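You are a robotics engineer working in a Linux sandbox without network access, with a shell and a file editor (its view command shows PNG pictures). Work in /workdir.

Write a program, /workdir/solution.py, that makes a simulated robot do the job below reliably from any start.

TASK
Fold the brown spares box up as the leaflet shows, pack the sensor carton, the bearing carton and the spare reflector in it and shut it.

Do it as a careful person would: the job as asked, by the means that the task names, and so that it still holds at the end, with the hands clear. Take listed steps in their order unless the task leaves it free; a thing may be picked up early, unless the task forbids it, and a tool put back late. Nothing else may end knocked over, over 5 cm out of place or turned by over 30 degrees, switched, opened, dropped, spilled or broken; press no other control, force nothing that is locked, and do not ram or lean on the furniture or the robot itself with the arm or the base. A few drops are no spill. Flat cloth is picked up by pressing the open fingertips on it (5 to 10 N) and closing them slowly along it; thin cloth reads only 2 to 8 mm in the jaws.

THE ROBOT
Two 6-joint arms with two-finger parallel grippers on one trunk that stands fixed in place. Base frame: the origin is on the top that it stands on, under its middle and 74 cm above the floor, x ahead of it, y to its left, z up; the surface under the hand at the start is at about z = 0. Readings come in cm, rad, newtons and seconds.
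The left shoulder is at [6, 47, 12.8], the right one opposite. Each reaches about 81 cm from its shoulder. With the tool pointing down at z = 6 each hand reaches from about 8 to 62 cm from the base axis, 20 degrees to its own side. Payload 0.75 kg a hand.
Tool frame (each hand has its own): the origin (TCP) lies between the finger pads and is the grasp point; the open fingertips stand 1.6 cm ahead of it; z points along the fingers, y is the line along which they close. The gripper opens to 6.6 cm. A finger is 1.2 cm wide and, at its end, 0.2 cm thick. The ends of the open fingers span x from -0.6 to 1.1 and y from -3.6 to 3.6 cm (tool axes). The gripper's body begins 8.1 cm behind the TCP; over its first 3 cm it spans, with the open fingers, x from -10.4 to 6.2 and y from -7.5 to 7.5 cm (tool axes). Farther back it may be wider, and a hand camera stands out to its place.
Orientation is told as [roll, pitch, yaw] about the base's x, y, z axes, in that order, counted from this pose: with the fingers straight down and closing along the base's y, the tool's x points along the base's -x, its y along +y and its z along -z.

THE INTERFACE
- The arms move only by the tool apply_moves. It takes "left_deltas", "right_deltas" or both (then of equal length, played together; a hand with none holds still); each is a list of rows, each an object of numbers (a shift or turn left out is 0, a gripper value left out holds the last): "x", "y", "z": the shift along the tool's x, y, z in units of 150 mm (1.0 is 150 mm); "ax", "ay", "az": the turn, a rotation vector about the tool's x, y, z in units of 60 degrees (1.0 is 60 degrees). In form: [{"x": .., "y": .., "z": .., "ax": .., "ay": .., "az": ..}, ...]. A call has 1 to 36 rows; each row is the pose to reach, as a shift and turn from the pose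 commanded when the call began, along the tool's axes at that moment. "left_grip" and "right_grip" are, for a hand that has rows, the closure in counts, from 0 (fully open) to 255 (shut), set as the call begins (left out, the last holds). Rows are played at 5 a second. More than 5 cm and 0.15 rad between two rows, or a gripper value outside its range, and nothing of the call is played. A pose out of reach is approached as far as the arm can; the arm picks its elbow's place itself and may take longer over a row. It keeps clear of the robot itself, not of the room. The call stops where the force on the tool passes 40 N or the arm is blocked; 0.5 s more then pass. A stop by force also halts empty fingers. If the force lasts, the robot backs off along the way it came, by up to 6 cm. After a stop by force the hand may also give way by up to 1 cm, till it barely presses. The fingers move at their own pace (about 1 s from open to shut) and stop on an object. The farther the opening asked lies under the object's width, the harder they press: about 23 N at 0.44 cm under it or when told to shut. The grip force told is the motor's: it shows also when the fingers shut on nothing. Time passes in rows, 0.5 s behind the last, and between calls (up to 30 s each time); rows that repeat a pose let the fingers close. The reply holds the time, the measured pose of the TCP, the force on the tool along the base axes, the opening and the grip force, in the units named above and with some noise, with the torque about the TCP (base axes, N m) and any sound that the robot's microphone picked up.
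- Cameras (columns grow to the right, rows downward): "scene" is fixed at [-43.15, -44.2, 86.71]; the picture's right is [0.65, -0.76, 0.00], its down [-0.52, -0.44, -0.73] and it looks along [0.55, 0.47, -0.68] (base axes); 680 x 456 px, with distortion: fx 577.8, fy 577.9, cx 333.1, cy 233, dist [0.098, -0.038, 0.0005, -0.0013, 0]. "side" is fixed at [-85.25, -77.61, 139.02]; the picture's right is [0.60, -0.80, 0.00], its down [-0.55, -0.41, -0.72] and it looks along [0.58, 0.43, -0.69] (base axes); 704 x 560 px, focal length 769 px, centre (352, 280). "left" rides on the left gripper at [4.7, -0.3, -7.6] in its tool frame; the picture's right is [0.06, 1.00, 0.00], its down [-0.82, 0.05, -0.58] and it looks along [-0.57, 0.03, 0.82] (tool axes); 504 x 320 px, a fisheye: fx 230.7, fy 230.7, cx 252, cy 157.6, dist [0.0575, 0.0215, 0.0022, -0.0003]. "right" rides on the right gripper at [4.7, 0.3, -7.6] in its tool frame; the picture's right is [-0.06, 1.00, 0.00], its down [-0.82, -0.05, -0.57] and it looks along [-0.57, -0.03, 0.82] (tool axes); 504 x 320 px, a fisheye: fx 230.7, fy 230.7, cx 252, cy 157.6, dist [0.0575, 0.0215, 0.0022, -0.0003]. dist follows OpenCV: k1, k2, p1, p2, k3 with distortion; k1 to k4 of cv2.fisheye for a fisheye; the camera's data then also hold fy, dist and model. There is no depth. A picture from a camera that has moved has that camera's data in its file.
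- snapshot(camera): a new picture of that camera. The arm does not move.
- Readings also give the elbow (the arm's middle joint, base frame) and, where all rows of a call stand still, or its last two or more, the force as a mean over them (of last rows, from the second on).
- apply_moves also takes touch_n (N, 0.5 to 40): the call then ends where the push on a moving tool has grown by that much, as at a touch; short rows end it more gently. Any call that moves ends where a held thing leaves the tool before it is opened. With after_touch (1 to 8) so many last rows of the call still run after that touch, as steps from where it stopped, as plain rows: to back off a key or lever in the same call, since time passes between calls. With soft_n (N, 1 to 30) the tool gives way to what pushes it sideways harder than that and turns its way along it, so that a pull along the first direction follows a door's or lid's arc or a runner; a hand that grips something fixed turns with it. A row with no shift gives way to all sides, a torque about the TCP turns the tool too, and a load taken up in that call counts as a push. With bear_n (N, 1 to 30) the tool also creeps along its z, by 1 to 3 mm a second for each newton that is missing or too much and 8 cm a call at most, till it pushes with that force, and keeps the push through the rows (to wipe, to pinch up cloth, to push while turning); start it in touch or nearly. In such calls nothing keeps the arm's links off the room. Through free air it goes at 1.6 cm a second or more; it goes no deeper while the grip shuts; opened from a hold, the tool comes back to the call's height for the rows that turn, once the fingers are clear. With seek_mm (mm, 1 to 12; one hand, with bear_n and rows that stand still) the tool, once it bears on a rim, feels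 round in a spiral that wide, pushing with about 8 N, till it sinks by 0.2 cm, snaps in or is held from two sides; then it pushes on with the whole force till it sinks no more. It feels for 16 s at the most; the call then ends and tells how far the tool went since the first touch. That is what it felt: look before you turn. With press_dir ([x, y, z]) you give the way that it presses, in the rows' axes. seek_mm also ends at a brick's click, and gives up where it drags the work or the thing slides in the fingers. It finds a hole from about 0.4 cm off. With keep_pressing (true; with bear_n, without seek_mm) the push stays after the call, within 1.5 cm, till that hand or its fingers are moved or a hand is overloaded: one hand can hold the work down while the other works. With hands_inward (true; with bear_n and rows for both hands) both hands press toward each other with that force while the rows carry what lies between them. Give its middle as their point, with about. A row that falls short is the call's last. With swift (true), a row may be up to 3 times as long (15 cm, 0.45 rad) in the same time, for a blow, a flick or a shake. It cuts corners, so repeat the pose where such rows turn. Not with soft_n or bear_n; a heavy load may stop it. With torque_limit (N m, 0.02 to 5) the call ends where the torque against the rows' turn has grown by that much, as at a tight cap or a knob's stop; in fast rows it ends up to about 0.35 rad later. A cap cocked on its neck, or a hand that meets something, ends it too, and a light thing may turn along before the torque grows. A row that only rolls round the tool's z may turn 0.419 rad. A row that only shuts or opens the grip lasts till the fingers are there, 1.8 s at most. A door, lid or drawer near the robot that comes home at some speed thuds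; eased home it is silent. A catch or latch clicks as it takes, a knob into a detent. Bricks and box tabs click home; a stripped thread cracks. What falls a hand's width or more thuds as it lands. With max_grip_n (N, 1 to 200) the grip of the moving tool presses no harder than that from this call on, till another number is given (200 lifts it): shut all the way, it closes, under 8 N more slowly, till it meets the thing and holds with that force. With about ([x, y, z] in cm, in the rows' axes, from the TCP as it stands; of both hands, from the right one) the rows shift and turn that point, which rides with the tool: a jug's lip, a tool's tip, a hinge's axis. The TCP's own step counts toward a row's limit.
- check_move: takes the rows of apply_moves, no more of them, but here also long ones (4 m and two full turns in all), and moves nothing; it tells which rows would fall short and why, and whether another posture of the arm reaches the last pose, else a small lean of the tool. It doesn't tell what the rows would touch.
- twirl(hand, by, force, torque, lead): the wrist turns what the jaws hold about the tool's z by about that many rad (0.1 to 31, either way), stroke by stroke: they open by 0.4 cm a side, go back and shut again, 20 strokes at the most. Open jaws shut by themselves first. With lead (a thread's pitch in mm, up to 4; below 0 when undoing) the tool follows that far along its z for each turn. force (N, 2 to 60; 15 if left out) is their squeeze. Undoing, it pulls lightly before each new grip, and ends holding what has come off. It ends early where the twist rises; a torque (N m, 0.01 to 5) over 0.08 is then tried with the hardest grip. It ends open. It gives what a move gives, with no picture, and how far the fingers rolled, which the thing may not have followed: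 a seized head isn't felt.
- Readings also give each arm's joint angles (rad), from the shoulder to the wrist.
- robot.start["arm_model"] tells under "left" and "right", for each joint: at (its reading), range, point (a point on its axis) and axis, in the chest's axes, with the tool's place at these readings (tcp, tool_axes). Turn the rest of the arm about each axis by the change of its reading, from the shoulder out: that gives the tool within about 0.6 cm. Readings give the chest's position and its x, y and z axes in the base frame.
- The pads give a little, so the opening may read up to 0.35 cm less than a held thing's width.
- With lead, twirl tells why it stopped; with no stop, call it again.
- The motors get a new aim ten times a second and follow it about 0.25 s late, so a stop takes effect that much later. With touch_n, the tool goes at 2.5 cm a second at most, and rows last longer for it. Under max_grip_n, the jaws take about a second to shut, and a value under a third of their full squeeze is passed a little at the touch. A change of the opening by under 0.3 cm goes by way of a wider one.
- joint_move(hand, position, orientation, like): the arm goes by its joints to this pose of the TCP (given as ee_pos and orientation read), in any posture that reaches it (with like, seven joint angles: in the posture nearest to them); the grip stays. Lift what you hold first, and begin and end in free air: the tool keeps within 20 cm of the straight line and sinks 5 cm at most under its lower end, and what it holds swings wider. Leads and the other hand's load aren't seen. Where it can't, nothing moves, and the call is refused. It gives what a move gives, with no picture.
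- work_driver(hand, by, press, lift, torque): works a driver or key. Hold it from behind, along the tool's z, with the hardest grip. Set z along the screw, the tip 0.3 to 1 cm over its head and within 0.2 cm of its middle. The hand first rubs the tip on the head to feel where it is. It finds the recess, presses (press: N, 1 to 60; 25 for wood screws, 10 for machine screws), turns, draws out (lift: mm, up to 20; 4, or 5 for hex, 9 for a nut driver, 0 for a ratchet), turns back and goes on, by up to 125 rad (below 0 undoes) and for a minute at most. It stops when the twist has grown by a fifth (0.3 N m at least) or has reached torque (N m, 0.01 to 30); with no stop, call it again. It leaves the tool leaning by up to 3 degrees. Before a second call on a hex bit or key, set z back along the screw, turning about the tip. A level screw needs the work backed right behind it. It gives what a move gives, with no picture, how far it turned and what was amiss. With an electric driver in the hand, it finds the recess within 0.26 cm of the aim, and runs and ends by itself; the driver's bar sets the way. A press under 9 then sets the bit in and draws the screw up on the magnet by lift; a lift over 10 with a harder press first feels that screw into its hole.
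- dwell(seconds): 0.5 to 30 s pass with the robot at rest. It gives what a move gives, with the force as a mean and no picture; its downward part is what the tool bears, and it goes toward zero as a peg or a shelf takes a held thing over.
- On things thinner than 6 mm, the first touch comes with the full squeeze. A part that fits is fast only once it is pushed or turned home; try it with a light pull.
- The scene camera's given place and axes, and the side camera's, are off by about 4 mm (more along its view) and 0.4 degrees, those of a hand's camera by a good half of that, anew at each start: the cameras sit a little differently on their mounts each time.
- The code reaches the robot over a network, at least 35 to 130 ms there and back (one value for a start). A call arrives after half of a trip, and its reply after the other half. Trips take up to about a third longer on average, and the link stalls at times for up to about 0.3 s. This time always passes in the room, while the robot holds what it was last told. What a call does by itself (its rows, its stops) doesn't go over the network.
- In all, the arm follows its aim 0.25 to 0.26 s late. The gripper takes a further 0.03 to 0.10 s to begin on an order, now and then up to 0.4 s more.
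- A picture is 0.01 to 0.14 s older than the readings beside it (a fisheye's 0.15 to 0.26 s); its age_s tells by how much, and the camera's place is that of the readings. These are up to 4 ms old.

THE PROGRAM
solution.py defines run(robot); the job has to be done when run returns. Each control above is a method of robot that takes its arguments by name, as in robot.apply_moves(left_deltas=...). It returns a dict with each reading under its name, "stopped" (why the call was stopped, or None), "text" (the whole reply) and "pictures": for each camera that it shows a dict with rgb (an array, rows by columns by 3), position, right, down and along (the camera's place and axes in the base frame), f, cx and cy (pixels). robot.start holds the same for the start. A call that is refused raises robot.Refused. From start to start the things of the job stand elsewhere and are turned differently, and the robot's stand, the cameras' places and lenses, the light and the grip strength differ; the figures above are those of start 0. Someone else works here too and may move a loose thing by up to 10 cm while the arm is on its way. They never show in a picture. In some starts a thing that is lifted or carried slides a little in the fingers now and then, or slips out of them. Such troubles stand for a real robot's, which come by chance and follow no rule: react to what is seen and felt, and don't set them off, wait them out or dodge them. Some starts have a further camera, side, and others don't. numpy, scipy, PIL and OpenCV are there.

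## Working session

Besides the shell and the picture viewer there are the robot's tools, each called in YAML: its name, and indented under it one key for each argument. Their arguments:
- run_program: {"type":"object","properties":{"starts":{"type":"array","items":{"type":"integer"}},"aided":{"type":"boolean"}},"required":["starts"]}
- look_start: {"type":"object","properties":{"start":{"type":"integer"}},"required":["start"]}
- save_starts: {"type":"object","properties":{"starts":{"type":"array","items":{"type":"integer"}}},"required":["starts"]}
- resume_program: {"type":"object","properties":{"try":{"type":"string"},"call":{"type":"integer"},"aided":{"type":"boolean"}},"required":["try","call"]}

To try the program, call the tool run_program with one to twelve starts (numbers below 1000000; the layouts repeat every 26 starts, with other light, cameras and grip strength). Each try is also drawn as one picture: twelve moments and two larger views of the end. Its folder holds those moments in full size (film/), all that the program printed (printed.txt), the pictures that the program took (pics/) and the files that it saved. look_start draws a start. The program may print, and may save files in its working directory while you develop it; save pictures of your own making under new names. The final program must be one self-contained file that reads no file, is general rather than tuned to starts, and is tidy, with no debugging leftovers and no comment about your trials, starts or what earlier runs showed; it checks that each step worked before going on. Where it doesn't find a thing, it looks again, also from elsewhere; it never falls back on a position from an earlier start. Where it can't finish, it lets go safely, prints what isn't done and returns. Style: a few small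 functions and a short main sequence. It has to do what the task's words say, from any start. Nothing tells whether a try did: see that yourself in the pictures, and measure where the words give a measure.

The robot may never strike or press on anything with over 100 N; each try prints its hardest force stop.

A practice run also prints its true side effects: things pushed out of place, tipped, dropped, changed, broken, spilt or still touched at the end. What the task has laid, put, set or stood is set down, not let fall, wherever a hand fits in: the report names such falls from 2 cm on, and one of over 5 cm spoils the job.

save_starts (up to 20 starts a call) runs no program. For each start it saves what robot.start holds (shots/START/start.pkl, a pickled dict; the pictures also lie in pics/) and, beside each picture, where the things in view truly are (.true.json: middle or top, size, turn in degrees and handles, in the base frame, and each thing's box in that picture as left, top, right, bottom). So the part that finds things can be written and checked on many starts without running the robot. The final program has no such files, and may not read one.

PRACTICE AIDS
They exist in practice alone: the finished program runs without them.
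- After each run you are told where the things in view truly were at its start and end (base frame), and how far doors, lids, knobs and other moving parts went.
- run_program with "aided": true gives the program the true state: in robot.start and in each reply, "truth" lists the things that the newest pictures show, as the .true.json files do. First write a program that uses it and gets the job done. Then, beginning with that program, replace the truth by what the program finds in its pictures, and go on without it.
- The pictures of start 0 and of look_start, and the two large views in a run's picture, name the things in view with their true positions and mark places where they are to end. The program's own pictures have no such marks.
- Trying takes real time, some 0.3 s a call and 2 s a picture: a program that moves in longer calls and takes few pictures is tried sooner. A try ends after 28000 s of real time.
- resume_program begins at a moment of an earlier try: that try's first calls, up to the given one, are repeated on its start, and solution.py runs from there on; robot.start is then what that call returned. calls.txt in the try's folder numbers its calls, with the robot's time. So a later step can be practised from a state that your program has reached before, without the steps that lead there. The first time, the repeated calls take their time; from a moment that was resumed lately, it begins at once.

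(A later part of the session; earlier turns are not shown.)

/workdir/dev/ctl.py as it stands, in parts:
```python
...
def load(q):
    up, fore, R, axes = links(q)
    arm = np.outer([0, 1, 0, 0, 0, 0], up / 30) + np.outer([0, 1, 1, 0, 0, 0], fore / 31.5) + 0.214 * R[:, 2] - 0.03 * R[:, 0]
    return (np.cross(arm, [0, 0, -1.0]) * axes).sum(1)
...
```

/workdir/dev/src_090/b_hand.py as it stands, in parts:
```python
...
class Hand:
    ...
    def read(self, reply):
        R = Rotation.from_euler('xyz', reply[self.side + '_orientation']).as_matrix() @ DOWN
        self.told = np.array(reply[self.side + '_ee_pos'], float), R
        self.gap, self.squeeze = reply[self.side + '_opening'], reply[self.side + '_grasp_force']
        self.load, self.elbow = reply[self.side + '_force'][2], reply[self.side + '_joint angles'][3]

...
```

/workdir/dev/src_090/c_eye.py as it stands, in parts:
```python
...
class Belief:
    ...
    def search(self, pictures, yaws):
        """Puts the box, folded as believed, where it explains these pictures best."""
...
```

```bash
cd /workdir && ./C 090_start133 356 440 | grep -v 'view:' | cut -c1-170
```

```text
V 358 ok 273 1.0 [19.4 -6.8  0. ] [ 0.2 -0.   0. ] BW=35/35 W+=77/78 FL=0/-6
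# 17 358 crimp_wing [('wing', 1)] 06:27:04
V 362 ok 282 1.0 [19.4 -6.8 -0. ] [ 0.2  0.  -0. ] BW=35/35 FL=0/-6
  363 raise_lid:955 r 8.1,-27.0,11.5 e-0.1,0.2,0.0 F1,0,1 w6.61/0
  364 raise_lid:956 r 8.2,-6.9,17.4 e0.1,-0.0,0.2 F-1,-3,-1 w6.61/0 LID=6 BW=85 FL=-4
  365 crimp_wing:1001 r 7.2,-7.7,17.1 e-0.0,0.2,0.1 F3,2,1 w6.61/0 BW=83
  366 crimp_wing:1002 r 6.9,-7.6,17.1 e-0.3,0.3,0.1 F3,1,0 w4.94/2 W+=96 BW=85
  367 crimp_wing:1001 r 6.4,-7.6,17.2 e-0.2,0.4,0.2 F-0,-2,-1 w4.29/2 W+=114
  368 crimp_wing:1002 r 6.4,-7.6,17.2 e-0.3,0.4,0.2 F1,-1,0 w4.45/1 W+=112
!! 368 crimp_wing:1002 stopped in row 2 (right hand): the held thing left the tool; the commanded pose is now the measured one
  369 crimp_wing:1002 l -0.2,0.1,0.2 e-0.3,-0.2,-0.1 F-0,-0,1 w0.00/16 r 6.1,-7.8,17.1 e-0.6,0.2,0.1 F-1,-2,0 w4.41/2 box 18.4,-5.6,-2.0 W+=97 BW=80 FL=-2
!! 369 crimp_wing:1002 stopped in row 1 (right hand): the held thing left the tool; the commanded pose is now the measured one
  370 crimp_wing:1002 l -0.1,0.2,0.2 e-0.1,-0.0,-0.1 F-0,-4,10 w0.00/16 r 6.3,-7.4,17.1 e-0.4,0.6,0.2 F0,0,-0 w4.10/1 box 18.3,-5.3,-3.0 W+=92
  371 crimp_wing:1001 r 6.1,-7.5,17.0 e0.0,0.6,0.2 F1,-3,1 w4.10/0 W+=107
  372 crimp_wing:1002 r 6.0,-7.5,17.0 e-0.1,0.6,0.1 F-1,-2,1 w3.12/3 W+=117
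!! 372 crimp_wing:1002 stopped in row 2 (right hand): the held thing left the tool; the commanded pose is now the measured one
  373 crimp_wing:1002 l -0.2,0.1,0.3 e-0.2,-0.2,0.0 F0,-1,0 w0.00/15 r 5.8,-7.5,17.0 e-0.3,0.6,0.1 F-1,-1,-1 w2.81/2 box 18.3,-5.0,-2.0 W+=120
!! 373 crimp_wing:1002 stopped in row 1 (right hand): the held thing left the tool; the commanded pose is now the measured one
  374 crimp_wing:1002 l -0.4,0.2,0.2 e-0.5,-0.1,-0.1 F-0,-5,14 w0.00/16 r 5.9,-7.7,16.7 e-0.2,0.4,-0.1 F3,2,2 w3.00/1 box 17.9,-5.0,-3.0 W+=105
  375 crimp_wing:1001 r 6.1,-8.2,16.7 e0.4,0.3,-0.1 F3,-3,0 w3.00/1 W+=111 BW=78
  376 crimp_wing:1002 r 6.0,-8.1,16.7 e0.3,0.3,-0.1 F2,-2,-0 w2.05/3 W+=122
  377 crimp_wing:1003 r 6.0,-8.0,16.7 e0.2,0.4,-0.1 F1,-1,-1 w2.05/3
  378 crimp_wing:1006 r 7.4,-7.2,16.8 e-0.1,0.4,-0.3 F1,2,-0 w6.57/1 W+=80 BW=80
  379 crimp_wing:1007 r 8.1,-27.4,10.6 e-0.0,0.5,-0.1 F2,1,-0 w6.57/0 BW=41
V 384 ok 295 1.0 [18.1 -4.9 -2.8] [ 0.2 -0.   0.2] BW=41/41 W+=81/80
V 388 ok 294 1.0 [18.1 -4.9 -2.7] [ 0.2 -0.1  0.3] BW=41/41
  389 steady_box:937 l 1.3,-1.3,8.7 e-0.0,0.2,-0.3 F-0,-1,-2 w0.00/15 box 17.9,-4.2,-3.0
  390 steady_box:937 l 0.1,0.7,8.9 e0.1,0.4,-0.4 F1,-3,-0 w0.00/15
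  391 hold_down:670 l 0.1,0.8,0.8 e0.1,0.5,-0.5 F0,-0,1 w0.00/15
  392 hold_down:671 l 0.2,0.8,0.1 e0.2,0.5,-0.2 F0,1,19 w0.00/16
  393 raise_lid:955 r 8.0,-25.6,13.3 e-0.1,0.1,-0.1 F1,1,0 w6.57/0
  394 raise_lid:956 r 8.1,-7.1,17.1 e0.0,-0.2,-0.1 F-1,-2,-0 w6.57/0 LID=6 BW=82
  395 crimp_wing:1001 r 7.0,-7.8,16.9 e-0.2,0.1,-0.1 F2,3,0 w6.57/0
  396 crimp_wing:1002 r 6.8,-7.8,16.9 e-0.4,0.1,-0.1 F1,2,0 w5.13/1 W+=95
  397 crimp_wing:1001 r 6.8,-8.0,16.9 e0.1,0.0,-0.0 F1,-2,-1 w5.09/1 W+=102
  398 crimp_wing:1002 r 6.6,-8.0,16.9 e-0.0,-0.0,-0.1 F-1,-1,-1 w4.45/0 box 17.6,-4.0,-4.0 W+=100 BW=80
!! 398 crimp_wing:1002 stopped in row 2 (right hand): the held thing left the tool; the commanded pose is now the measured one
  399 crimp_wing:1002 l 0.3,0.6,0.2 e0.3,0.3,-0.1 F0,2,12 w0.00/15 r 6.6,-7.9,16.9 e-0.0,0.1,-0.0 F1,-0,1 w3.91/2
  400 crimp_wing:1001 r 6.1,-8.3,16.8 e0.0,-0.2,-0.1 F2,-3,0 w4.14/2 W+=110 BW=78 FL=-0
  401 crimp_wing:1002 r 5.8,-8.2,16.8 e-0.2,-0.1,-0.0 F-0,-1,-1 w2.81/3 W+=126
!! 401 crimp_wing:1002 stopped in row 2 (right hand): the held thing left the tool; the commanded pose is now the measured one
  402 crimp_wing:1002 l 0.4,0.6,0.2 e0.4,0.3,-0.1 F2,-1,12 w0.00/16 r 6.0,-8.2,16.8 e-0.1,-0.0,-0.0 F0,-3,0 w3.15/4 W+=119
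  403 crimp_wing:1001 r 5.8,-8.6,16.8 e0.1,-0.2,-0.0 F-1,-2,3 w3.34/2 W+=123 FL=2
  404 crimp_wing:1002 r 5.6,-8.6,16.8 e-0.1,-0.2,0.0 F-0,-1,-1 w2.05/3 box 17.3,-3.7,-5.0 W+=140 FL=-1
!! 404 crimp_wing:1002 stopped in row 2 (right hand): the held thing left the tool; the commanded pose is now the measured one
  405 crimp_wing:1002 l 0.4,0.6,0.2 e0.4,0.3,-0.1 F0,1,15 w0.00/16 r 5.7,-8.6,16.8 e-0.0,-0.1,0.0 F-0,-2,2 w1.90/4 W+=138
  406 crimp_wing:1003 l 0.3,0.6,0.2 e0.3,0.3,-0.1 F-0,1,15 w0.00/15 r 5.8,-8.5,16.8 e0.1,-0.1,0.0 F-1,-0,0 w1.98/2 W+=134
  407 crimp_wing:1006 r 7.5,-7.9,16.9 e-0.1,-0.3,-0.1 F2,2,0 w6.61/0 W+=83
  408 crimp_wing:1007 r 7.8,-28.0,10.6 e-0.3,-0.1,-0.1 F2,1,0 w6.61/0 BW=41
V 413 ok 264 1.0 [17.3 -3.7 -5.7] [ 0.2 -0.1  0.3] BW=42/41 LID=0/5 W+=85/83
V 417 ok 265 1.0 [17.3 -3.7 -5.7] [ 0.2 -0.1  0.3] BW=42/41
  418 raise_lid:955 r 7.9,-25.5,13.5 e-0.2,-0.0,-0.2 F0,1,1 w6.61/0
  419 raise_lid:956 r 8.1,-7.0,17.1 e-0.1,-0.1,-0.1 F-1,-4,-1 w6.61/0 LID=6 BW=84
  420 crimp_wing:1001 r 7.0,-8.0,16.9 e-0.3,-0.0,-0.2 F1,1,1 w6.61/0 BW=82
  421 crimp_wing:1002 r 6.7,-7.9,16.8 e-0.6,-0.0,-0.2 F1,2,0 w4.94/2 W+=98 BW=84
  422 crimp_wing:1001 r 6.3,-8.1,16.8 e-0.4,-0.1,-0.1 F-1,-2,-1 w4.98/4 W+=108 BW=81
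  423 crimp_wing:1002 r 6.0,-8.0,16.8 e-0.6,-0.0,-0.1 F-1,-3,-0 w3.91/2 W+=121
  424 crimp_wing:1001 r 5.9,-8.2,16.8 e-0.1,-0.1,-0.1 F0,-3,1 w4.33/4 W+=117
  425 crimp_wing:1002 r 5.7,-8.2,16.8 e-0.4,-0.1,-0.1 F-0,-1,1 w3.08/1 W+=136
!! 425 crimp_wing:1002 stopped in row 2 (right hand): the held thing left the tool; the commanded pose is now the measured one
  426 crimp_wing:1002 l 1.3,-0.5,0.2 e0.3,0.3,-0.1 F2,-1,12 w0.00/15 r 5.6,-7.9,16.8 e-0.5,0.3,-0.0 F-2,0,0 w3.12/2 box 17.0,-3.6,-6.0 W+=134 BW=84
  427 crimp_wing:1001 r 5.9,-8.6,16.9 e0.2,-0.2,0.1 F2,-1,-0 w3.04/1 BW=81
  428 crimp_wing:1002 r 5.8,-8.6,16.9 e0.1,-0.2,0.1 F-1,-1,0 w2.32/2 box 16.8,-3.3,-6.0 W+=143
!! 428 crimp_wing:1002 stopped in row 2 (right hand): the held thing left the tool; the commanded pose is now the measured one
  429 crimp_wing:1002 l 1.3,-0.6,0.3 e0.4,0.2,-0.0 F1,-2,0 w0.00/16 r 5.7,-8.6,16.9 e0.0,-0.2,0.1 F-0,-0,0 w2.17/3
!! 429 crimp_wing:1002 stopped in row 1 (right hand): the held thing left the tool; the commanded pose is now the measured one
  430 crimp_wing:1002 l 1.3,-0.5,0.2 e0.4,0.3,-0.1 F1,2,16 w0.00/16 r 5.6,-8.6,16.8 e-0.1,-0.2,0.1 F0,-2,1 w1.82/4 box 16.6,-3.0,-6.0 W+=150
  431 crimp_wing:1003 l 1.3,-0.5,0.2 e0.3,0.3,-0.1 F1,2,16 w0.00/15 r 5.6,-8.5,16.9 e-0.1,-0.1,0.1 F1,-2,0 w1.98/2 W+=147
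  432 crimp_wing:1006 r 7.4,-8.0,17.0 e-0.1,-0.4,-0.1 F1,2,0 w6.61/0 W+=90
  433 crimp_wing:1007 r 7.8,-28.2,10.7 e-0.4,-0.3,0.1 F2,1,2 w6.61/0 BW=41
V 438 ok 267 1.0 [16.8 -3.2 -5.5] [ 0.2 -0.1  0.5] BW=42/41 W+=92/90
# 18 438 fold_wing [('wing', -1)] 06:33:10
```

```bash
cd /workdir && ./C 090_start131 378 510 | grep -v 'view:' | cut -c1-150
```

```text
V 382 ok 279 0.89 [19.3 -6.9  0.2] [-0.1 -0.1  0.2] BW=35/37 FL=0/-6
  383 raise_lid:955 r 8.2,-27.2,11.3 e0.1,0.0,-0.1 F0,0,1 w6.58/0
  384 raise_lid:956 r 8.5,-7.0,17.0 e0.4,-0.1,-0.2 F-2,-2,-1 w6.59/0 LID=6 BW=84 FL=-4
  385 crimp_wing:1001 r 7.2,-7.9,16.9 e0.0,-0.0,-0.1 F2,1,0 w6.58/0 BW=82
  386 crimp_wing:1002 r 6.9,-7.9,16.8 e-0.3,0.1,-0.2 F2,1,0 w5.11/0 W+=93
  387 crimp_wing:1001 r 6.9,-8.0,16.8 e0.3,-0.0,-0.1 F0,-3,-1 w5.10/0 W+=98
  388 crimp_wing:1002 r 6.7,-7.9,16.8 e0.1,0.1,-0.1 F1,-1,-1 w4.38/0 W+=106
!! 388 crimp_wing:1002 stopped in row 2 (right hand): the held thing left the tool; the commanded pose is now the measured one
  389 crimp_wing:1002 l 0.0,0.3,0.3 e0.1,0.0,-0.0 F0,1,6 w0.00/24 r 6.5,-8.2,16.8 e-0.2,-0.2,-0.1 F2,4,1 w4.11/2 W+=109
  390 crimp_wing:1001 r 6.1,-8.3,16.8 e0.1,-0.2,-0.0 F1,-2,-0 w4.07/1 W+=117 BW=81
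  391 crimp_wing:1002 r 5.9,-8.1,16.9 e-0.2,-0.0,0.0 F-0,-1,1 w2.92/3 W+=133 BW=83
  392 crimp_wing:1001 r 5.9,-8.7,16.8 e0.2,-0.3,0.0 F2,-3,-1 w2.92/2 BW=80 FL=-2
  393 crimp_wing:1002 r 5.7,-8.6,16.8 e0.0,-0.2,0.0 F1,-3,0 w2.02/4 W+=147 BW=82
  394 crimp_wing:1003 r 5.7,-8.6,16.8 e0.0,-0.2,0.0 F1,-2,-0 w2.02/3
  395 crimp_wing:1006 r 7.3,-8.0,16.9 e-0.2,-0.4,-0.1 F1,1,-0 w6.57/0 W+=88
  396 crimp_wing:1007 r 7.6,-28.2,10.5 e-0.5,-0.3,-0.2 F1,-0,0 w6.57/0 BW=42
V 401 ok 258 0.87 [19.1 -6.9 -1.1] [-0.1 -0.1 -0.1] BW=42/42 W+=85/88
V 405 ok 257 0.87 [19.1 -6.9 -0.9] [-0.1 -0.1  0.1] BW=42/42
  406 raise_lid:955 r 8.0,-25.6,13.4 e-0.1,-0.1,-0.2 F-0,1,1 w6.57/0
  407 raise_lid:956 r 8.0,-7.1,17.1 e-0.1,-0.3,-0.1 F-1,-2,-0 w6.57/0 LID=6 BW=84 FL=-4
  408 crimp_wing:1001 r 7.0,-8.1,16.8 e-0.2,-0.2,-0.2 F1,2,1 w6.57/0 BW=82
  409 crimp_wing:1002 r 6.9,-8.2,16.8 e-0.3,-0.2,-0.2 F1,1,0 w5.08/1 W+=94
  410 crimp_wing:1001 r 6.6,-8.2,16.8 e-0.0,-0.2,-0.2 F-1,-3,-1 w5.07/1 W+=103
  411 crimp_wing:1002 r 6.4,-8.1,16.8 e-0.2,-0.1,-0.2 F-0,-2,-1 w4.12/1 W+=114
  412 crimp_wing:1001 r 6.1,-8.3,16.7 e0.0,-0.2,-0.1 F-0,-2,-1 w4.10/0 W+=121
  413 crimp_wing:1002 r 5.9,-8.1,16.7 e-0.2,-0.0,-0.1 F2,-2,0 w3.26/2 W+=132
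  414 crimp_wing:1001 r 5.8,-8.5,16.7 e0.1,-0.1,-0.1 F1,-1,-0 w3.16/2 W+=135
  415 crimp_wing:1002 r 5.6,-8.5,16.7 e-0.1,-0.1,-0.1 F1,-1,0 w2.27/2 W+=148
!! 415 crimp_wing:1002 stopped in row 2 (right hand): the held thing left the tool; the commanded pose is now the measured one
  416 crimp_wing:1002 l 0.2,0.4,0.2 e-0.0,0.1,-0.1 F-0,-0,2 w0.00/25 r 5.6,-8.6,16.7 e-0.2,-0.1,-0.1 F1,-1,0 w1.92/1 W+=153
!! 416 crimp_wing:1002 stopped in row 1 (right hand): the held thing left the tool; the commanded pose is now the measured one
  417 crimp_wing:1002 l 0.2,0.4,0.2 e-0.1,0.1,-0.1 F1,-4,9 w0.00/25 r 5.6,-8.5,16.7 e-0.2,-0.1,-0.1 F-0,-1,-3 w1.81/3 W+=154 BW=84
  418 crimp_wing:1003 l 0.2,0.4,0.2 e-0.1,0.1,-0.1 F1,-4,10 w0.00/24 r 5.6,-8.4,16.8 e-0.1,0.0,-0.0 F-1,-1,-2 w1.82/4
  419 crimp_wing:1006 r 7.4,-7.9,17.0 e-0.2,-0.3,-0.1 F1,2,-0 w6.58/0 W+=92 BW=82
  420 crimp_wing:1007 r 7.9,-28.0,10.6 e-0.3,-0.1,-0.0 F2,1,-1 w6.57/0 BW=42
V 425 ok 265 0.87 [19.1 -6.8 -1.2] [-0.1 -0.1 -0.2] BW=42/42 W+=90/92
# 18 425 fold_wing [('wing', -1)] 06:26:30
V 429 ok 262 0.87 [19.1 -6.9 -0.9] [-0.1 -0.2  0.1] BW=42/42
  430 raise_lid:955 r -11.1,-21.3,9.4 e0.0,-0.1,0.0 F0,0,1 w4.47/0 BW=40
  431 raise_lid:956 r -11.1,-6.8,17.1 e0.1,-0.1,0.0 F0,-2,-1 w4.49/0 BW=84
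  432 clamp_lid:964 r -11.1,-8.8,17.1 e0.1,0.0,0.1 F-0,2,1 w0.18/33
  433 fold_wing:980 r -6.1,-6.9,17.1 e-0.0,-0.1,0.1 F3,2,1 w0.20/33 LID=6 W-=137 FL=-14
  434 fold_wing:981 r -6.1,-7.0,17.1 e-0.0,-0.2,0.1 F0,2,-0 w0.18/33
  435 fold_wing:983 r -8.8,-6.0,17.1 e0.0,-0.1,0.1 F0,2,2 w0.18/33 W-=78 FL=-6
  436 fold_wing:984 r -8.8,-6.1,24.1 e0.1,0.0,0.1 F0,-0,-1 w2.98/0 LID=-1 BW=37
V 440 ok 291 0.9 [19.1 -6.8 -0.9] [-0.1 -0.1  0.1] BW=36/37 W-=77/78 FL=0/-6
# 19 440 crimp_wing [('wing', -1)] 06:27:50
V 444 ok 288 0.9 [19.1 -6.9 -1. ] [-0.1 -0.2  0. ] BW=36/37 FL=0/-6
  445 raise_lid:955 r -8.2,-26.8,11.6 e-0.1,0.2,-0.0 F0,-0,1 w6.58/0
  446 raise_lid:956 r -8.2,-6.6,17.2 e-0.1,0.3,0.1 F1,-2,0 w6.59/0 LID=7 BW=85 FL=-4
  447 crimp_wing:1001 r -7.2,-7.6,17.0 e0.0,0.3,-0.0 F-0,2,0 w6.58/0 BW=83
  448 crimp_wing:1002 r -7.1,-7.6,17.0 e0.1,0.3,-0.0 F1,3,1 w5.12/1 box 19.1,-6.6,-1.0 W-=89
  449 crimp_wing:1001 r -6.8,-7.6,17.1 e-0.2,0.4,0.1 F-3,-3,-1 w5.10/0 W-=100
  450 crimp_wing:1002 r -6.6,-7.6,17.1 e-0.0,0.4,0.2 F-3,-1,-1 w4.02/2 W-=111
  451 crimp_wing:1001 r -6.4,-7.8,17.1 e-0.3,0.4,0.2 F-3,-2,0 w4.13/1 W-=117
  452 crimp_wing:1002 r -6.1,-7.8,17.0 e-0.0,0.3,0.1 F-3,-2,0 w3.35/1 W-=129
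  453 crimp_wing:1001 r -5.9,-8.1,17.0 e-0.2,0.3,0.2 F-3,-2,-1 w2.85/4 W-=137
  454 crimp_wing:1002 r -5.8,-8.1,17.0 e-0.1,0.4,0.2 F-1,-1,1 w2.30/2 W-=146
!! 454 crimp_wing:1002 stopped in row 2 (right hand): the held thing left the tool; the commanded pose is now the measured one
  455 crimp_wing:1002 l 0.2,0.2,0.2 e-0.0,-0.0,-0.1 F-3,8,15 w0.00/24 r -5.7,-8.7,16.9 e-0.0,-0.2,0.1 F0,2,2 w2.34/2
  456 crimp_wing:1003 l 0.3,0.1,0.2 e0.0,-0.2,-0.1 F-1,6,14 w0.00/24 r -5.6,-8.9,16.8 e0.1,-0.4,0.1 F1,0,1 w2.05/3 box 19.3,-6.9,0.0 W-=149
  457 crimp_wing:1006 r -7.8,-7.8,17.1 e-0.2,-0.2,0.0 F0,2,1 w6.60/0 W-=90
  458 crimp_wing:1007 r -8.3,-28.0,10.6 e-0.2,-0.1,-0.0 F-1,0,2 w6.60/0 BW=42
V 463 ok 240 0.83 [19.2 -7.1 -0.4] [-0.1 -0.1 -0.4] BW=42/42 W-=72/90
V 467 ok 239 0.84 [19.2 -7.1 -0.2] [-0.1 -0.1 -0.2] BW=42/42 W-=72/90
  468 raise_lid:955 r -8.2,-25.4,13.8 e-0.0,-0.1,0.0 F-0,1,1 w6.60/0
  469 raise_lid:956 r -8.0,-6.9,17.2 e0.1,-0.0,-0.0 F0,-3,-1 w6.60/0 LID=6 BW=85
  470 crimp_wing:1001 r -7.1,-7.8,17.1 e0.1,0.1,0.1 F1,2,2 w6.60/0 BW=83
  471 crimp_wing:1002 r -7.0,-7.9,17.1 e0.2,0.0,0.1 F0,2,1 w5.10/1
```

```bash
cd /workdir; python3 - <<'E'
import pickle,glob,sys,re
import numpy as np
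np.set_printoptions(precision=1,suppress=True,linewidth=200)
for run in ('090_start141','090_start142'):
    f=open(f'/workdir/runs/{run}/raw.pkl','rb'); L=open(f'/workdir/runs/{run}/log.txt').read().split('\n')
    at={int(l.split()[0]):l.split()[1] for l in L if l[:2]=='  '}
    out=[]
    while True:
        try: r=pickle.load(f)
        except EOFError: break
        p,R=r[3]; c=max((p+R@np.array([x,y,-8.1]) for x in (-10.4,6.2) for y in (-7.5,7.5)),key=lambda v:v[0]); b=p+R@np.array([-10.4,0,-8.1])
        if b[0]>37 and p[1]<10: print(run,r[0],r[1],at.get(r[0]),p,b,c)
E
python3 -c "
import json,glob
for t in json.load(open(glob.glob('/workdir/shots/3/pics/*scene.true.json')[0])):
    if 'leaf' in str(t): print(t)
" 2>&1 | cut -c1-400
```

```text
090_start141 2 right park:219 [ 33.1 -11.8  21.1] [ 43.6 -11.6  29.1] [ 43.7 -19.1  29.1]
090_start141 12 right park:219 [ 27.4 -39.9  25.5] [ 37.2 -36.4  33.6] [ 39.8 -43.4  33.5]
090_start141 205 left hold_down:670 [28.3  0.4  3.1] [38.5  4.7 10.2] [38.5 -1.7 14.1]
090_start141 206 left hold_down:671 [28.3  0.7  1.7] [38.5  5.   8.8] [38.6 -1.5 12.6]
090_start141 213 left park:219 [28.5  0.3 21.9] [38.7  4.6 29.1] [38.7 11.  25.2]
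090_start141 326 right raise_lid:955 [ 30.2 -28.1  10.2] [ 39.2 -29.3  19.8] [ 39.5 -21.8  20.4]
090_start141 327 right raise_lid:956 [ 30.  -12.7  19.1] [ 40.7 -13.5  26.7] [40.9 -6.  27.3]
090_start141 328 right clamp_lid:964 [ 29.9 -14.6  19.2] [ 40.7 -15.4  26.8] [40.8 -7.9 27.4]
090_start141 576 right park:219 [ 27.3 -39.   25.8] [ 37.1 -36.3  34.3] [ 39.5 -43.4  33.8]
090_start142 2 right park:219 [28.7 -0.4 22.1] [39.1 -0.2 30.2] [39.2 -7.7 30.2]
090_start142 208 left hold_down:670 [27.8 -0.3  2.7] [37.9  3.1 10.4] [38.5  9.6  6.8]
090_start142 209 left hold_down:671 [27.6 -0.1  1.3] [37.8  3.2  9. ] [38.4  9.8  5.3]
090_start142 216 left park:219 [28.2 -0.2 21.1] [38.2  3.4 28.9] [38.7  9.9 25.3]
090_start142 335 right raise_lid:955 [ 30.6 -29.1   9.8] [ 39.4 -29.6  19.6] [ 39.7 -22.1  19.8]
090_start142 336 right raise_lid:956 [ 30.4 -13.4  18.8] [ 40.9 -13.8  26.7] [41.2 -6.3 26.8]
090_start142 337 right clamp_lid:964 [ 30.4 -15.2  18.8] [ 40.9 -15.6  26.7] [41.1 -8.1 26.9]
090_start142 580 right park:219 [ 27.2 -40.   25.6] [ 37.1 -36.8  33.7] [ 39.4 -44.   33.7]
```

View /workdir/runs/090_start142/film.png

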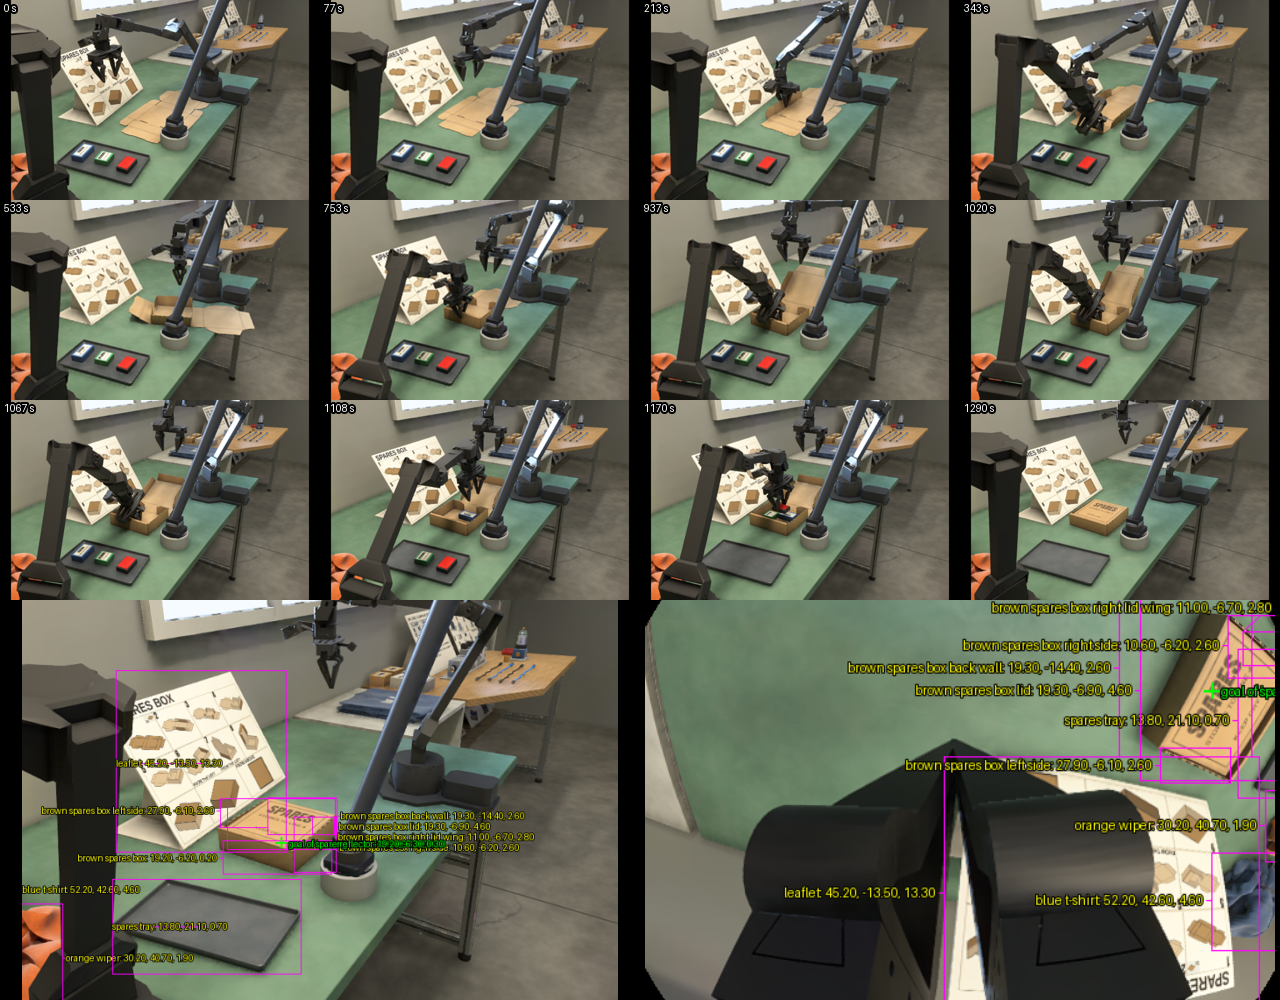

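```bash
cd /workdir && ./C 090_start131 20 84 | grep 'V \|box' | cut -c1-170; echo; ./C 090_start148 530 602 | grep -v 'view:\|feel_down' | cut -c1-160; echo; ./C 090_start144 443 526 | grep '^S\|!!\|sen(\|draw' | cut -c1-150
```

```text
V 24 ok 249 1.0 [ 10.1 -16.3 -10.8] [-0.4 -0.1  0.2]
  29 slide_blank:657 l 8.2,16.6,0.3 e-0.5,-0.3,0.0 F-5,1,9 w0.00/26 r 14.1,-5.6,0.1 e0.2,-0.2,-0.2 F-1,-2,0 w0.00/26 box 13.0,-15.9,-11.0
V 37 ok 275 0.99 [ 12.8 -15.9 -10.7] [-0.3 -0.1  0.3]
V 41 ok 264 0.99 [ 12.8 -15.9 -10.7] [-0.3 -0.1  0.3]
  46 slide_blank:657 l 6.1,16.0,0.3 e-0.0,-0.1,0.0 F1,2,10 w0.00/26 r 11.4,-6.6,0.1 e0.1,-0.2,-0.2 F-3,-2,2 w0.00/25 box 13.4,-16.0,-10.0
V 54 ok 267 0.99 [ 13.2 -16.   -9.6] [-0.2 -0.1  0.4]
V 58 ok 260 0.98 [ 13.2 -16.   -9.5] [-0.2 -0.1  0.5]
  63 slide_blank:657 l 5.7,16.0,0.3 e-0.4,0.0,0.0 F-3,7,11 w0.00/26 r 10.8,-6.7,0.1 e-0.1,-0.2,-0.2 F-2,-3,2 w0.00/26 box 14.4,-16.5,-6.0
V 71 ok 260 0.98 [ 14.2 -16.6  -6. ] [-0.2  0.   0. ]
  76 slide_blank:657 l 5.8,16.1,0.3 e-0.1,0.1,0.0 F3,-0,7 w0.00/26 r 9.1,-6.8,0.1 e-0.2,-0.1,-0.2 F-3,-1,3 w0.00/23 box 15.9,-17.2,-1.0
V 84 ok 266 0.98 [ 15.7 -17.1  -0.6] [-0.1  0.   0.4]

V 535 ok 341 0.98 [19.5 -6.8  0.2] [0.3 0.3 0.2] W+=92/88
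S 536 scene sen [35.8 17.5  0.  98. ] err [0.4 0.1] -1
S 540 left sen [34.8 17.6  0.  98. ] err [-0.6  0.2] -1
S 543 left sen [35.  17.8  0.  98. ] err [-0.4  0.4] -1
  544 pack:1163 l 15.6,24.6,3.4 e0.0,-0.0,0.2 F0,0,1 w5.98/0
  551 pack:1167 l 15.6,24.6,1.1 e0.1,0.0,0.0 F-1,1,2 w3.91/18
  552 pack:1170 l 14.2,22.3,7.1 e17.3,25.3,-0.1 F1,-1,-0 w0.00/0
!! 552 pack:1170 stopped in row 9 (left hand): the held thing left the tool; the commanded pose is now the measured one
  553 pack:1170 l -3.0,-2.4,7.4 e0.1,0.6,0.2 F-1,5,0 w0.00/0 r 0.2,-25.2,23.3 e0.2,0.1,0.2 F0,-1,-2 w6.60/0
V 557 ok 345 1.0 [19.5 -6.6  0.3] [0.4 0.2 0.3]
!! FAILED 557 the spare is not in the jaws ['persist:1283', 'once:1399', 'pack:1172', 'check_grip:1159']
  558 let_go:1276 r 0.1,-24.9,23.6 e-0.0,-0.0,-0.0 F0,-2,-1 w6.60/0
  559 let_go:1276 l -3.0,-2.7,8.0 e0.1,0.5,0.2 F-1,3,-1 w0.00/0
  560 let_go:1276 r 0.1,-24.9,23.7 e-0.1,0.0,0.1 F-2,-2,-0 w6.60/0
  561 let_go:1276 l -3.0,-2.7,8.0 e0.1,0.5,0.2 F0,2,-1 w0.00/0
  562 let_go:1276 r 0.1,-24.8,29.6 e-0.1,0.1,-0.0 F-0,-1,-1 w6.60/0
  563 let_go:1276 l -3.0,-2.2,14.0 e0.2,0.5,0.3 F-1,5,-0 w0.00/0
  564 park:219 r 7.4,-33.4,24.0 e0.1,-0.0,0.0 F0,1,1 w6.60/0
  565 park:219 l -3.5,0.2,20.2 e-0.1,0.2,0.2 F-0,1,-2 w0.00/0
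  566 park:219 l 12.6,51.7,21.9 e-0.1,0.1,-0.1 F-2,-0,-1 w0.00/0
V 570 ok 396 0.99 [19.5 -6.6  0.3] [0.4 0.2 0.3] FW=94/90
S 571 scene sen [35.6 17.6  0.  98. ] err [0.4 0.1] 0
S 574 left sen [35. 18.  0. 98.] err [-0.2  0.5] 0
S 577 left sen [35. 18.  0. 98.] err [-0.2  0.5] 0
  578 pack:1163 l 15.6,24.6,3.2 e0.1,0.0,0.0 F0,-0,0 w6.05/0
  585 pack:1167 l 15.5,24.4,0.9 e-0.1,-0.2,-0.2 F1,-0,2 w3.91/18
  586 pack:1170 l -3.0,-3.3,7.2 e0.1,-0.3,-0.0 F-1,6,-0 w3.91/17 sen(15.9,-9.8,7.5,0.0,5)
V 590 ok 344 1.0 [19.5 -6.6  0.2] [0.4 0.2 0.2]
S 591 left sen [16.3 -9.9  6.1  0. ] err [0.4 0. ] 0
  592 set_down:1149 l -3.1,-3.2,1.7 e-0.2,-0.2,-0.1 F1,-1,1 w3.91/17 sen(16.0,-9.9,2.1,0.0,6)
  598 pack:1175 l -3.0,-3.2,0.6 e-0.1,-0.2,-0.1 F-1,-1,0 w4.93/0 sen(16.1,-10.0,1.4,0.0,0)
  599 pack:1176 l -3.0,-2.6,8.6 e0.0,-0.3,-0.0 F0,-1,-0 w4.93/0
S 602 left sen [ 16.4 -10.1   0.    0. ] err [ 0.3 -0.1] 0
# 22 602 pack [Spare(width=4.6, sl 06:40:40

S 449 scene sen None 
S 453 left sen None 
S 456 left sen [33.1 13.4  0.  92. ] err [-0.6 -0.2] -1
S 459 left sen [33.2 13.3  0.  92. ] err [-0.5 -0.3] -1
  460 view:567 l 14.1,20.2,4.1 e-0.1,0.1,0.1 F1,-1,1 w6.56/0 sen(31.2,11.9,1.5,-85.0,0)
S 462 left sen [31.  11.8  0.  94. ] err [-0.2 -0.1] -1
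S 466 left sen [30.8 11.7  0.  94. ] err [-0.4 -0.2] -1
S 470 left sen [30.9 11.8  0.  94. ] err [-0.3 -0.1] -1
S 473 left sen [31.  11.8  0.  94. ] err [-0.2 -0.1] -1
  479 draw_clear:1123 l 11.8,18.4,5.2 e-0.1,-0.2,0.2 F0,1,-2 w5.96/0
  480 draw_clear:1124 l 11.9,18.3,5.3 e-0.1,-0.3,0.3 F0,-1,-1 w0.00/27
  481 draw_clear:1125 l 11.8,18.4,3.3 e-0.1,-0.2,-0.1 F1,-0,1 w0.00/25
  488 draw_clear:1128 l 11.7,21.4,2.6 e-0.1,-0.2,0.4 F2,-3,2 w0.00/25 sen(31.4,14.3,1.5,-86.0,0)
  489 draw_clear:1129 l 11.9,21.5,7.4 e0.1,-0.1,0.2 F-1,-1,-1 w0.00/26
S 494 scene sen [31.3 14.3  0.  94. ] err [-0.1 -0.1] 0
S 498 left sen [31.1 14.4  0.  94. ] err [-0.3 -0. ] 0
S 501 left sen [31.1 14.4  0.  94. ] err [-0.3 -0. ] 0
  510 pack:1170 l -3.1,-3.0,7.2 e-0.0,-0.0,0.0 F-1,5,-1 w3.92/16 sen(16.5,-9.6,7.7,1.0,5)
S 515 left sen [16.3 -9.7  6.1  0. ] err [-0.1 -0.1] -1
  516 set_down:1149 l -3.1,-2.8,1.7 e0.1,0.2,-0.1 F0,-1,-0 w3.92/15 sen(16.5,-9.6,2.2,1.0,6)
  517 feel_down:190 l -3.1,-2.8,1.3 e0.1,0.2,-0.3 F-0,2,1 w3.92/15 sen(16.4,-9.5,1.7,1.0,5)
  522 pack:1175 l -3.1,-2.9,0.6 e0.0,0.1,-0.1 F1,-0,1 w4.92/0 sen(16.5,-9.7,1.4,1.0,0)
S 526 left sen [16.2 -9.9  0.   0. ] err [-0.3 -0.2] -1
```

```bash
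cd /workdir && ./SD 090 148 146 | cut -c1-220; for s in 130 131 132 133 140 141 142 144 146 147 148 149; do echo -n "$s:$(grep -c 'roll_front:884' runs/090_start$s/log.txt) "; done
```

```text
== 148
V 86 [ 16.9 -17.7  -2.8] S+=1/0 | F17 5.41/11>5.34/12=15>5.34/12~2 | F16 5.34/11>4.45/12=45>4.45/12~22 | F12 4.18/13=19>4.11/12=64>4.11/12~34 | F18 2.72/20=38>1.33/16=94 !! 119 stroke:726 stopped in row 17 (right hand): 
V 132 [ 14.1 -17.3  -2. ] S+=61/60 | F14 0.20/20=88>0.37/20=132>0.61/20=130~87
V 148 [ 13.  -17.4  -2.1] S+=77/76
V 152 [ 13.  -17.4  -2. ] S-=1/1 | F30 5.64/12>5.54/10=18>5.54/12~4 | F20 5.58/11>4.39/9=46 !! 176 stroke:726 stopped in row 16 (right hand):  !! FAILED 176 stopped in row 16 (right hand): the 
V 189 [ 20.7 -17.3   1. ] S-=11/20 | F13 4.83/8>4.73/6=36>4.73/5~21 | F16 5.88/10>4.05/11=66>3.98/10~36 | F12 3.16/4=43>0.24/20=82>0.75/20=128~87
V 225 [ 22.  -17.4   0.6] S-=77/76
== 146
V 82 [ 16.8 -17.3   0.1] S+=3/0 | F17 5.56/10>5.50/9=15>4.34/0=0
V 97 [ 16.3 -17.8  -0.2] S+=2/0 | F17 5.47/13>5.40/13=16>5.40/13~3 | F19 4.94/10>4.49/10=47>4.49/10~24 | F14 3.91/13=26>3.84/13=71>3.84/12~39~36 | F17 0.28/14=81>0.28/23=133>0.45/23~87
V 136 [ 15.6 -18.   -0.7] S+=79/77
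V 140 [ 15.6 -18.   -0.7] S-=0/0 | F28 5.74/10>5.67/10=17>5.66/10~3 | F18 5.60/10>4.47/6=50>4.47/10~25 | F14 3.46/8=38>3.12/2=44 !! 172 stroke:726 stopped in row 4 (right hand): t
V 181 [ 22.1 -16.9  -0.8] S-=47/49 | F19 0.21/20=87>0.55/22=130>0.55/18~88
V 206 [ 20.8 -16.7  -0.6] S-=78/77
130:10 131:1 132:9 133:17 140:10 141:9 142:14 144:13 146:6 147:12 148:27 149:7 
```

```bash
cd /workdir && ./C 090_start148 346 381 | cut -c1-120; ./C 090_start131 321 332 | cut -c1-130; grep -h 'slide_blank:656' runs/090_*/log.txt runs/084_*/log.txt | sed -E 's/.* l [^F]*F([^ ]*) .* r [^F]*F([^ ]*) .*/\1 \2/' | tr '\n' '|'
```

```text
  346 roll_front:877 r -0.2,-14.8,15.1 e-0.2,0.2,0.1 F-1,0,-2 w3.98/0
  347 roll_front:878 l -0.1,7.1,4.8 e-0.1,0.3,-0.5 F-1,3,3 w5.24/1 box 17.2,-12.8,1.0 FW=85 WT=88
  348 roll_front:881 l -0.1,7.2,3.8 e-0.1,0.4,-0.6 F1,-1,5 w4.83/0 S+=90 FW=87 WT=97 IW=14 S-=90
  349 roll_front:881 l -0.1,7.1,3.3 e-0.1,0.5,-0.2 F-1,1,6 w3.84/0 box 17.3,-12.4,1.0 IW=21
  350 roll_front:881 l -0.1,7.2,2.8 e-0.1,0.2,-0.0 F1,-6,4 w3.26/2 IW=34
  351 roll_front:881 l -0.2,7.5,2.6 e-0.2,0.1,0.1 F2,-6,5 w2.28/3 IW=51
  352 roll_front:882 l -0.1,7.6,2.5 e-0.1,-0.2,1.6 F-1,-1,9 w1.73/20 box 17.2,-12.7,-1.0 IW=62
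  353 roll_front:884 l -0.1,7.6,2.5 e-0.1,-0.2,1.6 F-2,0,9 w1.73/20 IW=63
  354 roll_front:884 l -0.1,7.6,2.5 e-0.1,-0.2,1.6 F-0,1,8 w1.73/20 WT=95
  355 roll_front:884 l -0.1,7.6,2.5 e-0.1,-0.2,1.6 F-1,1,9 w1.70/19 IW=66
  356 roll_front:884 l -0.1,7.6,2.5 e-0.1,-0.2,1.6 F-2,1,10 w1.70/19 WT=93
  357 roll_front:884 l -0.1,7.6,2.5 e-0.1,-0.1,1.6 F-1,-0,9 w1.67/19 IW=69
  358 roll_front:884 l -0.1,7.6,2.5 e-0.1,-0.1,1.6 F-1,1,9 w1.67/19 WT=91
  359 roll_front:884 l -0.1,7.6,2.5 e-0.1,-0.1,1.6 F-1,1,9 w1.63/18 IW=72
  360 roll_front:884 l -0.0,7.6,2.5 e-0.0,-0.1,1.6 F-2,0,10 w1.60/18 WT=88 IW=74
  361 roll_front:884 l -0.0,7.6,2.5 e-0.0,-0.1,1.6 F-2,1,9 w1.60/17 IW=76
  362 roll_front:884 l 0.0,7.6,2.5 e0.0,-0.1,1.6 F-1,1,9 w1.56/17 WT=86
  363 roll_front:884 l 0.0,7.6,2.5 e0.0,-0.1,1.6 F-0,1,10 w1.56/17 IW=79
  364 roll_front:884 l 0.0,7.6,2.5 e0.0,-0.1,1.6 F-2,1,9 w1.53/16 WT=84
  365 roll_front:884 l 0.0,7.7,2.5 e0.0,-0.1,1.6 F-1,2,9 w1.50/16 IW=82
  366 roll_front:884 l 0.0,7.7,2.5 e0.0,-0.1,1.6 F-1,2,10 w1.50/15 WT=82
  367 roll_front:884 l 0.0,7.7,2.5 e0.0,-0.1,1.6 F-1,1,10 w1.46/15 IW=85
  368 roll_front:884 l 0.0,7.7,2.5 e0.0,-0.1,1.6 F-0,2,10 w1.43/15 WT=80
  369 roll_front:884 l 0.0,7.7,2.5 e0.0,-0.1,1.6 F0,1,9 w1.43/14 IW=88
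  370 roll_front:884 l 0.0,7.7,2.5 e0.0,-0.1,1.6 F-0,2,9 w1.39/13 WT=79
  371 roll_front:884 l 0.0,7.7,2.5 e0.0,-0.1,1.6 F-0,1,10 w1.39/13 IW=91
  372 roll_front:884 l 0.0,7.7,2.5 e0.0,-0.1,1.6 F-1,1,10 w1.36/13
  373 roll_front:884 l 0.0,7.7,2.5 e0.0,-0.1,1.6 F-1,2,9 w1.33/12 S+=88 FW=89 WT=76 IW=93 S-=88
  374 roll_front:884 l 0.0,7.7,2.5 e0.0,-0.0,1.6 F-0,0,11 w1.26/20 WT=74 IW=96
  375 roll_front:884 l 0.0,7.7,2.5 e0.0,-0.0,1.6 F0,-0,10 w1.19/20 IW=99
  376 roll_front:884 l 0.0,7.7,2.5 e0.0,-0.0,1.6 F0,0,9 w1.12/19 WT=72 IW=102
  377 roll_front:884 l 0.0,7.7,2.5 e0.0,-0.0,1.6 F-1,1,9 w1.05/20 IW=104
  378 roll_front:884 l 0.0,7.8,2.5 e0.0,0.0,1.6 F-0,1,9 w0.92/20 WT=70 IW=108
  379 roll_front:884 l 0.0,7.8,2.5 e0.0,0.0,1.6 F-1,2,9 w0.85/20 box 17.3,-13.0,-1.0
  380 roll_front:887 l 0.1,7.8,2.5 e0.1,0.0,1.6 F1,1,9 w0.85/20 t=2 WT=72
  381 roll_front:889 l 0.0,8.0,9.2 e0.0,0.1,0.2 F1,0,-2 w6.56/0 t=0 IW=106
# 14 381 latch_front [] 06:28:13
  321 roll_front:877 r 0.1,-14.8,14.9 e0.1,0.2,-0.1 F-0,-0,-2 w4.06/0 WT=75
  322 roll_front:878 l -0.2,7.0,4.5 e-0.2,0.3,-0.9 F-2,4,1 w5.25/0 box 17.9,-12.5,1.0 WT=82 IW=16
  323 roll_front:881 l -0.2,7.2,3.4 e-0.2,0.4,-0.9 F0,1,5 w4.84/0 FE+=91 WT=95 IW=19
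  324 roll_front:881 l -0.1,6.9,2.9 e-0.1,0.3,-0.6 F0,-1,7 w3.86/0 WT=98 IW=24
  325 roll_front:881 l -0.2,7.2,2.6 e-0.2,0.2,-0.2 F-0,2,0 w3.48/2 IW=33
!! 325 roll_front:881 stopped in row 2 (left hand): the held thing left the tool; the commanded pose is now the measured one
  326 roll_front:881 l -0.1,7.1,2.6 e-0.1,0.1,-0.2 F1,-3,2 w3.22/1 r 0.2,-14.8,15.1 e0.2,0.2,0.1 F1,2,1 w4.06/0 WT=96 IW=38
!! 326 roll_front:881 stopped in row 1 (left hand): the held thing left the tool; the commanded pose is now the measured one
  327 roll_front:881 l -0.4,7.8,1.5 e-0.4,0.9,-1.3 F1,-2,-0 w3.42/8 r 0.0,-15.0,15.0 e0.0,-0.0,0.0 F2,0,1 w4.06/0 box 17.8,-11.7,1
  328 roll_front:881 l -0.5,8.3,0.7 e-0.5,0.9,-1.8 F1,-3,0 w2.31/7 t=0 LID=-0 BW=0 WT=89 IW=73
  329 roll_front:882 l -0.3,8.3,0.4 e-0.3,0.5,-0.4 F0,-3,4 w0.83/26 box 18.0,-12.4,0.0 FW=90 WT=72 IW=108
  330 roll_front:884 l -0.2,8.3,0.4 e-0.2,0.6,-0.4 F0,-2,3 w0.83/25
  331 roll_front:887 l -0.2,8.3,0.4 e-0.2,0.6,-0.4 F0,-1,3 w0.83/26
  332 roll_front:889 l -0.2,8.2,8.3 e-0.2,0.3,-0.7 F-0,-0,-2 w6.59/0 WT=74 IW=105
# 14 332 latch_front [] 06:20:18
0,-0,12 -2,1,10|-1,1,12 -1,2,3|-1,1,16 -2,1,7|0,1,14 1,1,4|0,1,13 -0,-0,8|1,-0,11 -0,-0,15|1,-2,10 0,1,1|1,-1,13 0,1,8|0,-2,10 -1,-0,11|1,-0,9 -1,0,12|0,1,14 -1,0,6|-1,3,14 -2,-2,16|0,1,13 -0,1,13|0,0,10 -0,1,14|-1,3,15 3,-1,10|1,1,13 -0,1,10|0,2,14 1,-2,12|-3,2,17 1,1,8|
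```

```bash
cd /workdir && python3 - <<'E'
import glob,re
for d in sorted(glob.glob('runs/084_*')+glob.glob('runs/090_*')+glob.glob('runs/081_*')):
    L=open(d+'/log.txt').read().split('\n'); st=None; o=[]; after=False
    for l in L:
        if l[:2]=='# ': st=int(l.split()[1]); o+=['|'] if st in (17,19) else []
        if st in (17,19):
            if 'crimp_wing' in l and l[:2]=='  ': after=True
            m=re.search(r'W%s=(\d+/\d+)'%('\\+' if st==17 else '-'),l)
            if l[:1]=='V' and after and m: o.append(m[1]); after=False
        if st==24 and 'FAILED' in l: o.append('LIDFAIL')
    print(d[5:],*o)
E
```

```text
081_start32
081_start52 | 93/91 | 91/90
081_start53 | 88/86 | 94/92
081_start54
081_start55 | 89/88 | 91/89
081_start63 | 91/89 | 83/81 LIDFAIL
081_start64 | 88/86 | 90/88
081_start68 | 90/89 | 92/91
081_start71 | 90/88 | 90/88
081_start75 | 91/90 | 92/90
084_start108 | 87/85 | 94/93
084_start109 | 89/87 | 90/89
084_start111 | 91/91 91/91 | 89/88
084_start112
084_start113 | 88/89 | 90/90
084_start117 | 93/92 | 91/91
084_start119 | 89/88 | 91/89
084_start124 | 88/86 | 84/81 95/92
084_start125
084_start128 | 90/89 | 92/90
084_start129 | 92/90 | 91/89
084_start32 | 89/90 | 80/89 80/90 80/90 80/91 80/91
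090_start130 | 93/92 | 90/88
090_start131 | 85/88 90/92 | 72/90 95/92 93/92
090_start132 | 89/88 | 88/87
090_start133 | 81/80 85/83 92/90
090_start140 | 91/90 | 89/88
090_start141 | 91/89 | 93/91
090_start142 | 88/88 | 90/89
090_start144 | 90/88 | 93/91
090_start146 | 89/89 | 88/87
090_start147 | 87/86 | 93/92
090_start148 | 89/88 | 85/84 87/86
090_start149 | 89/88 | 92/92
```

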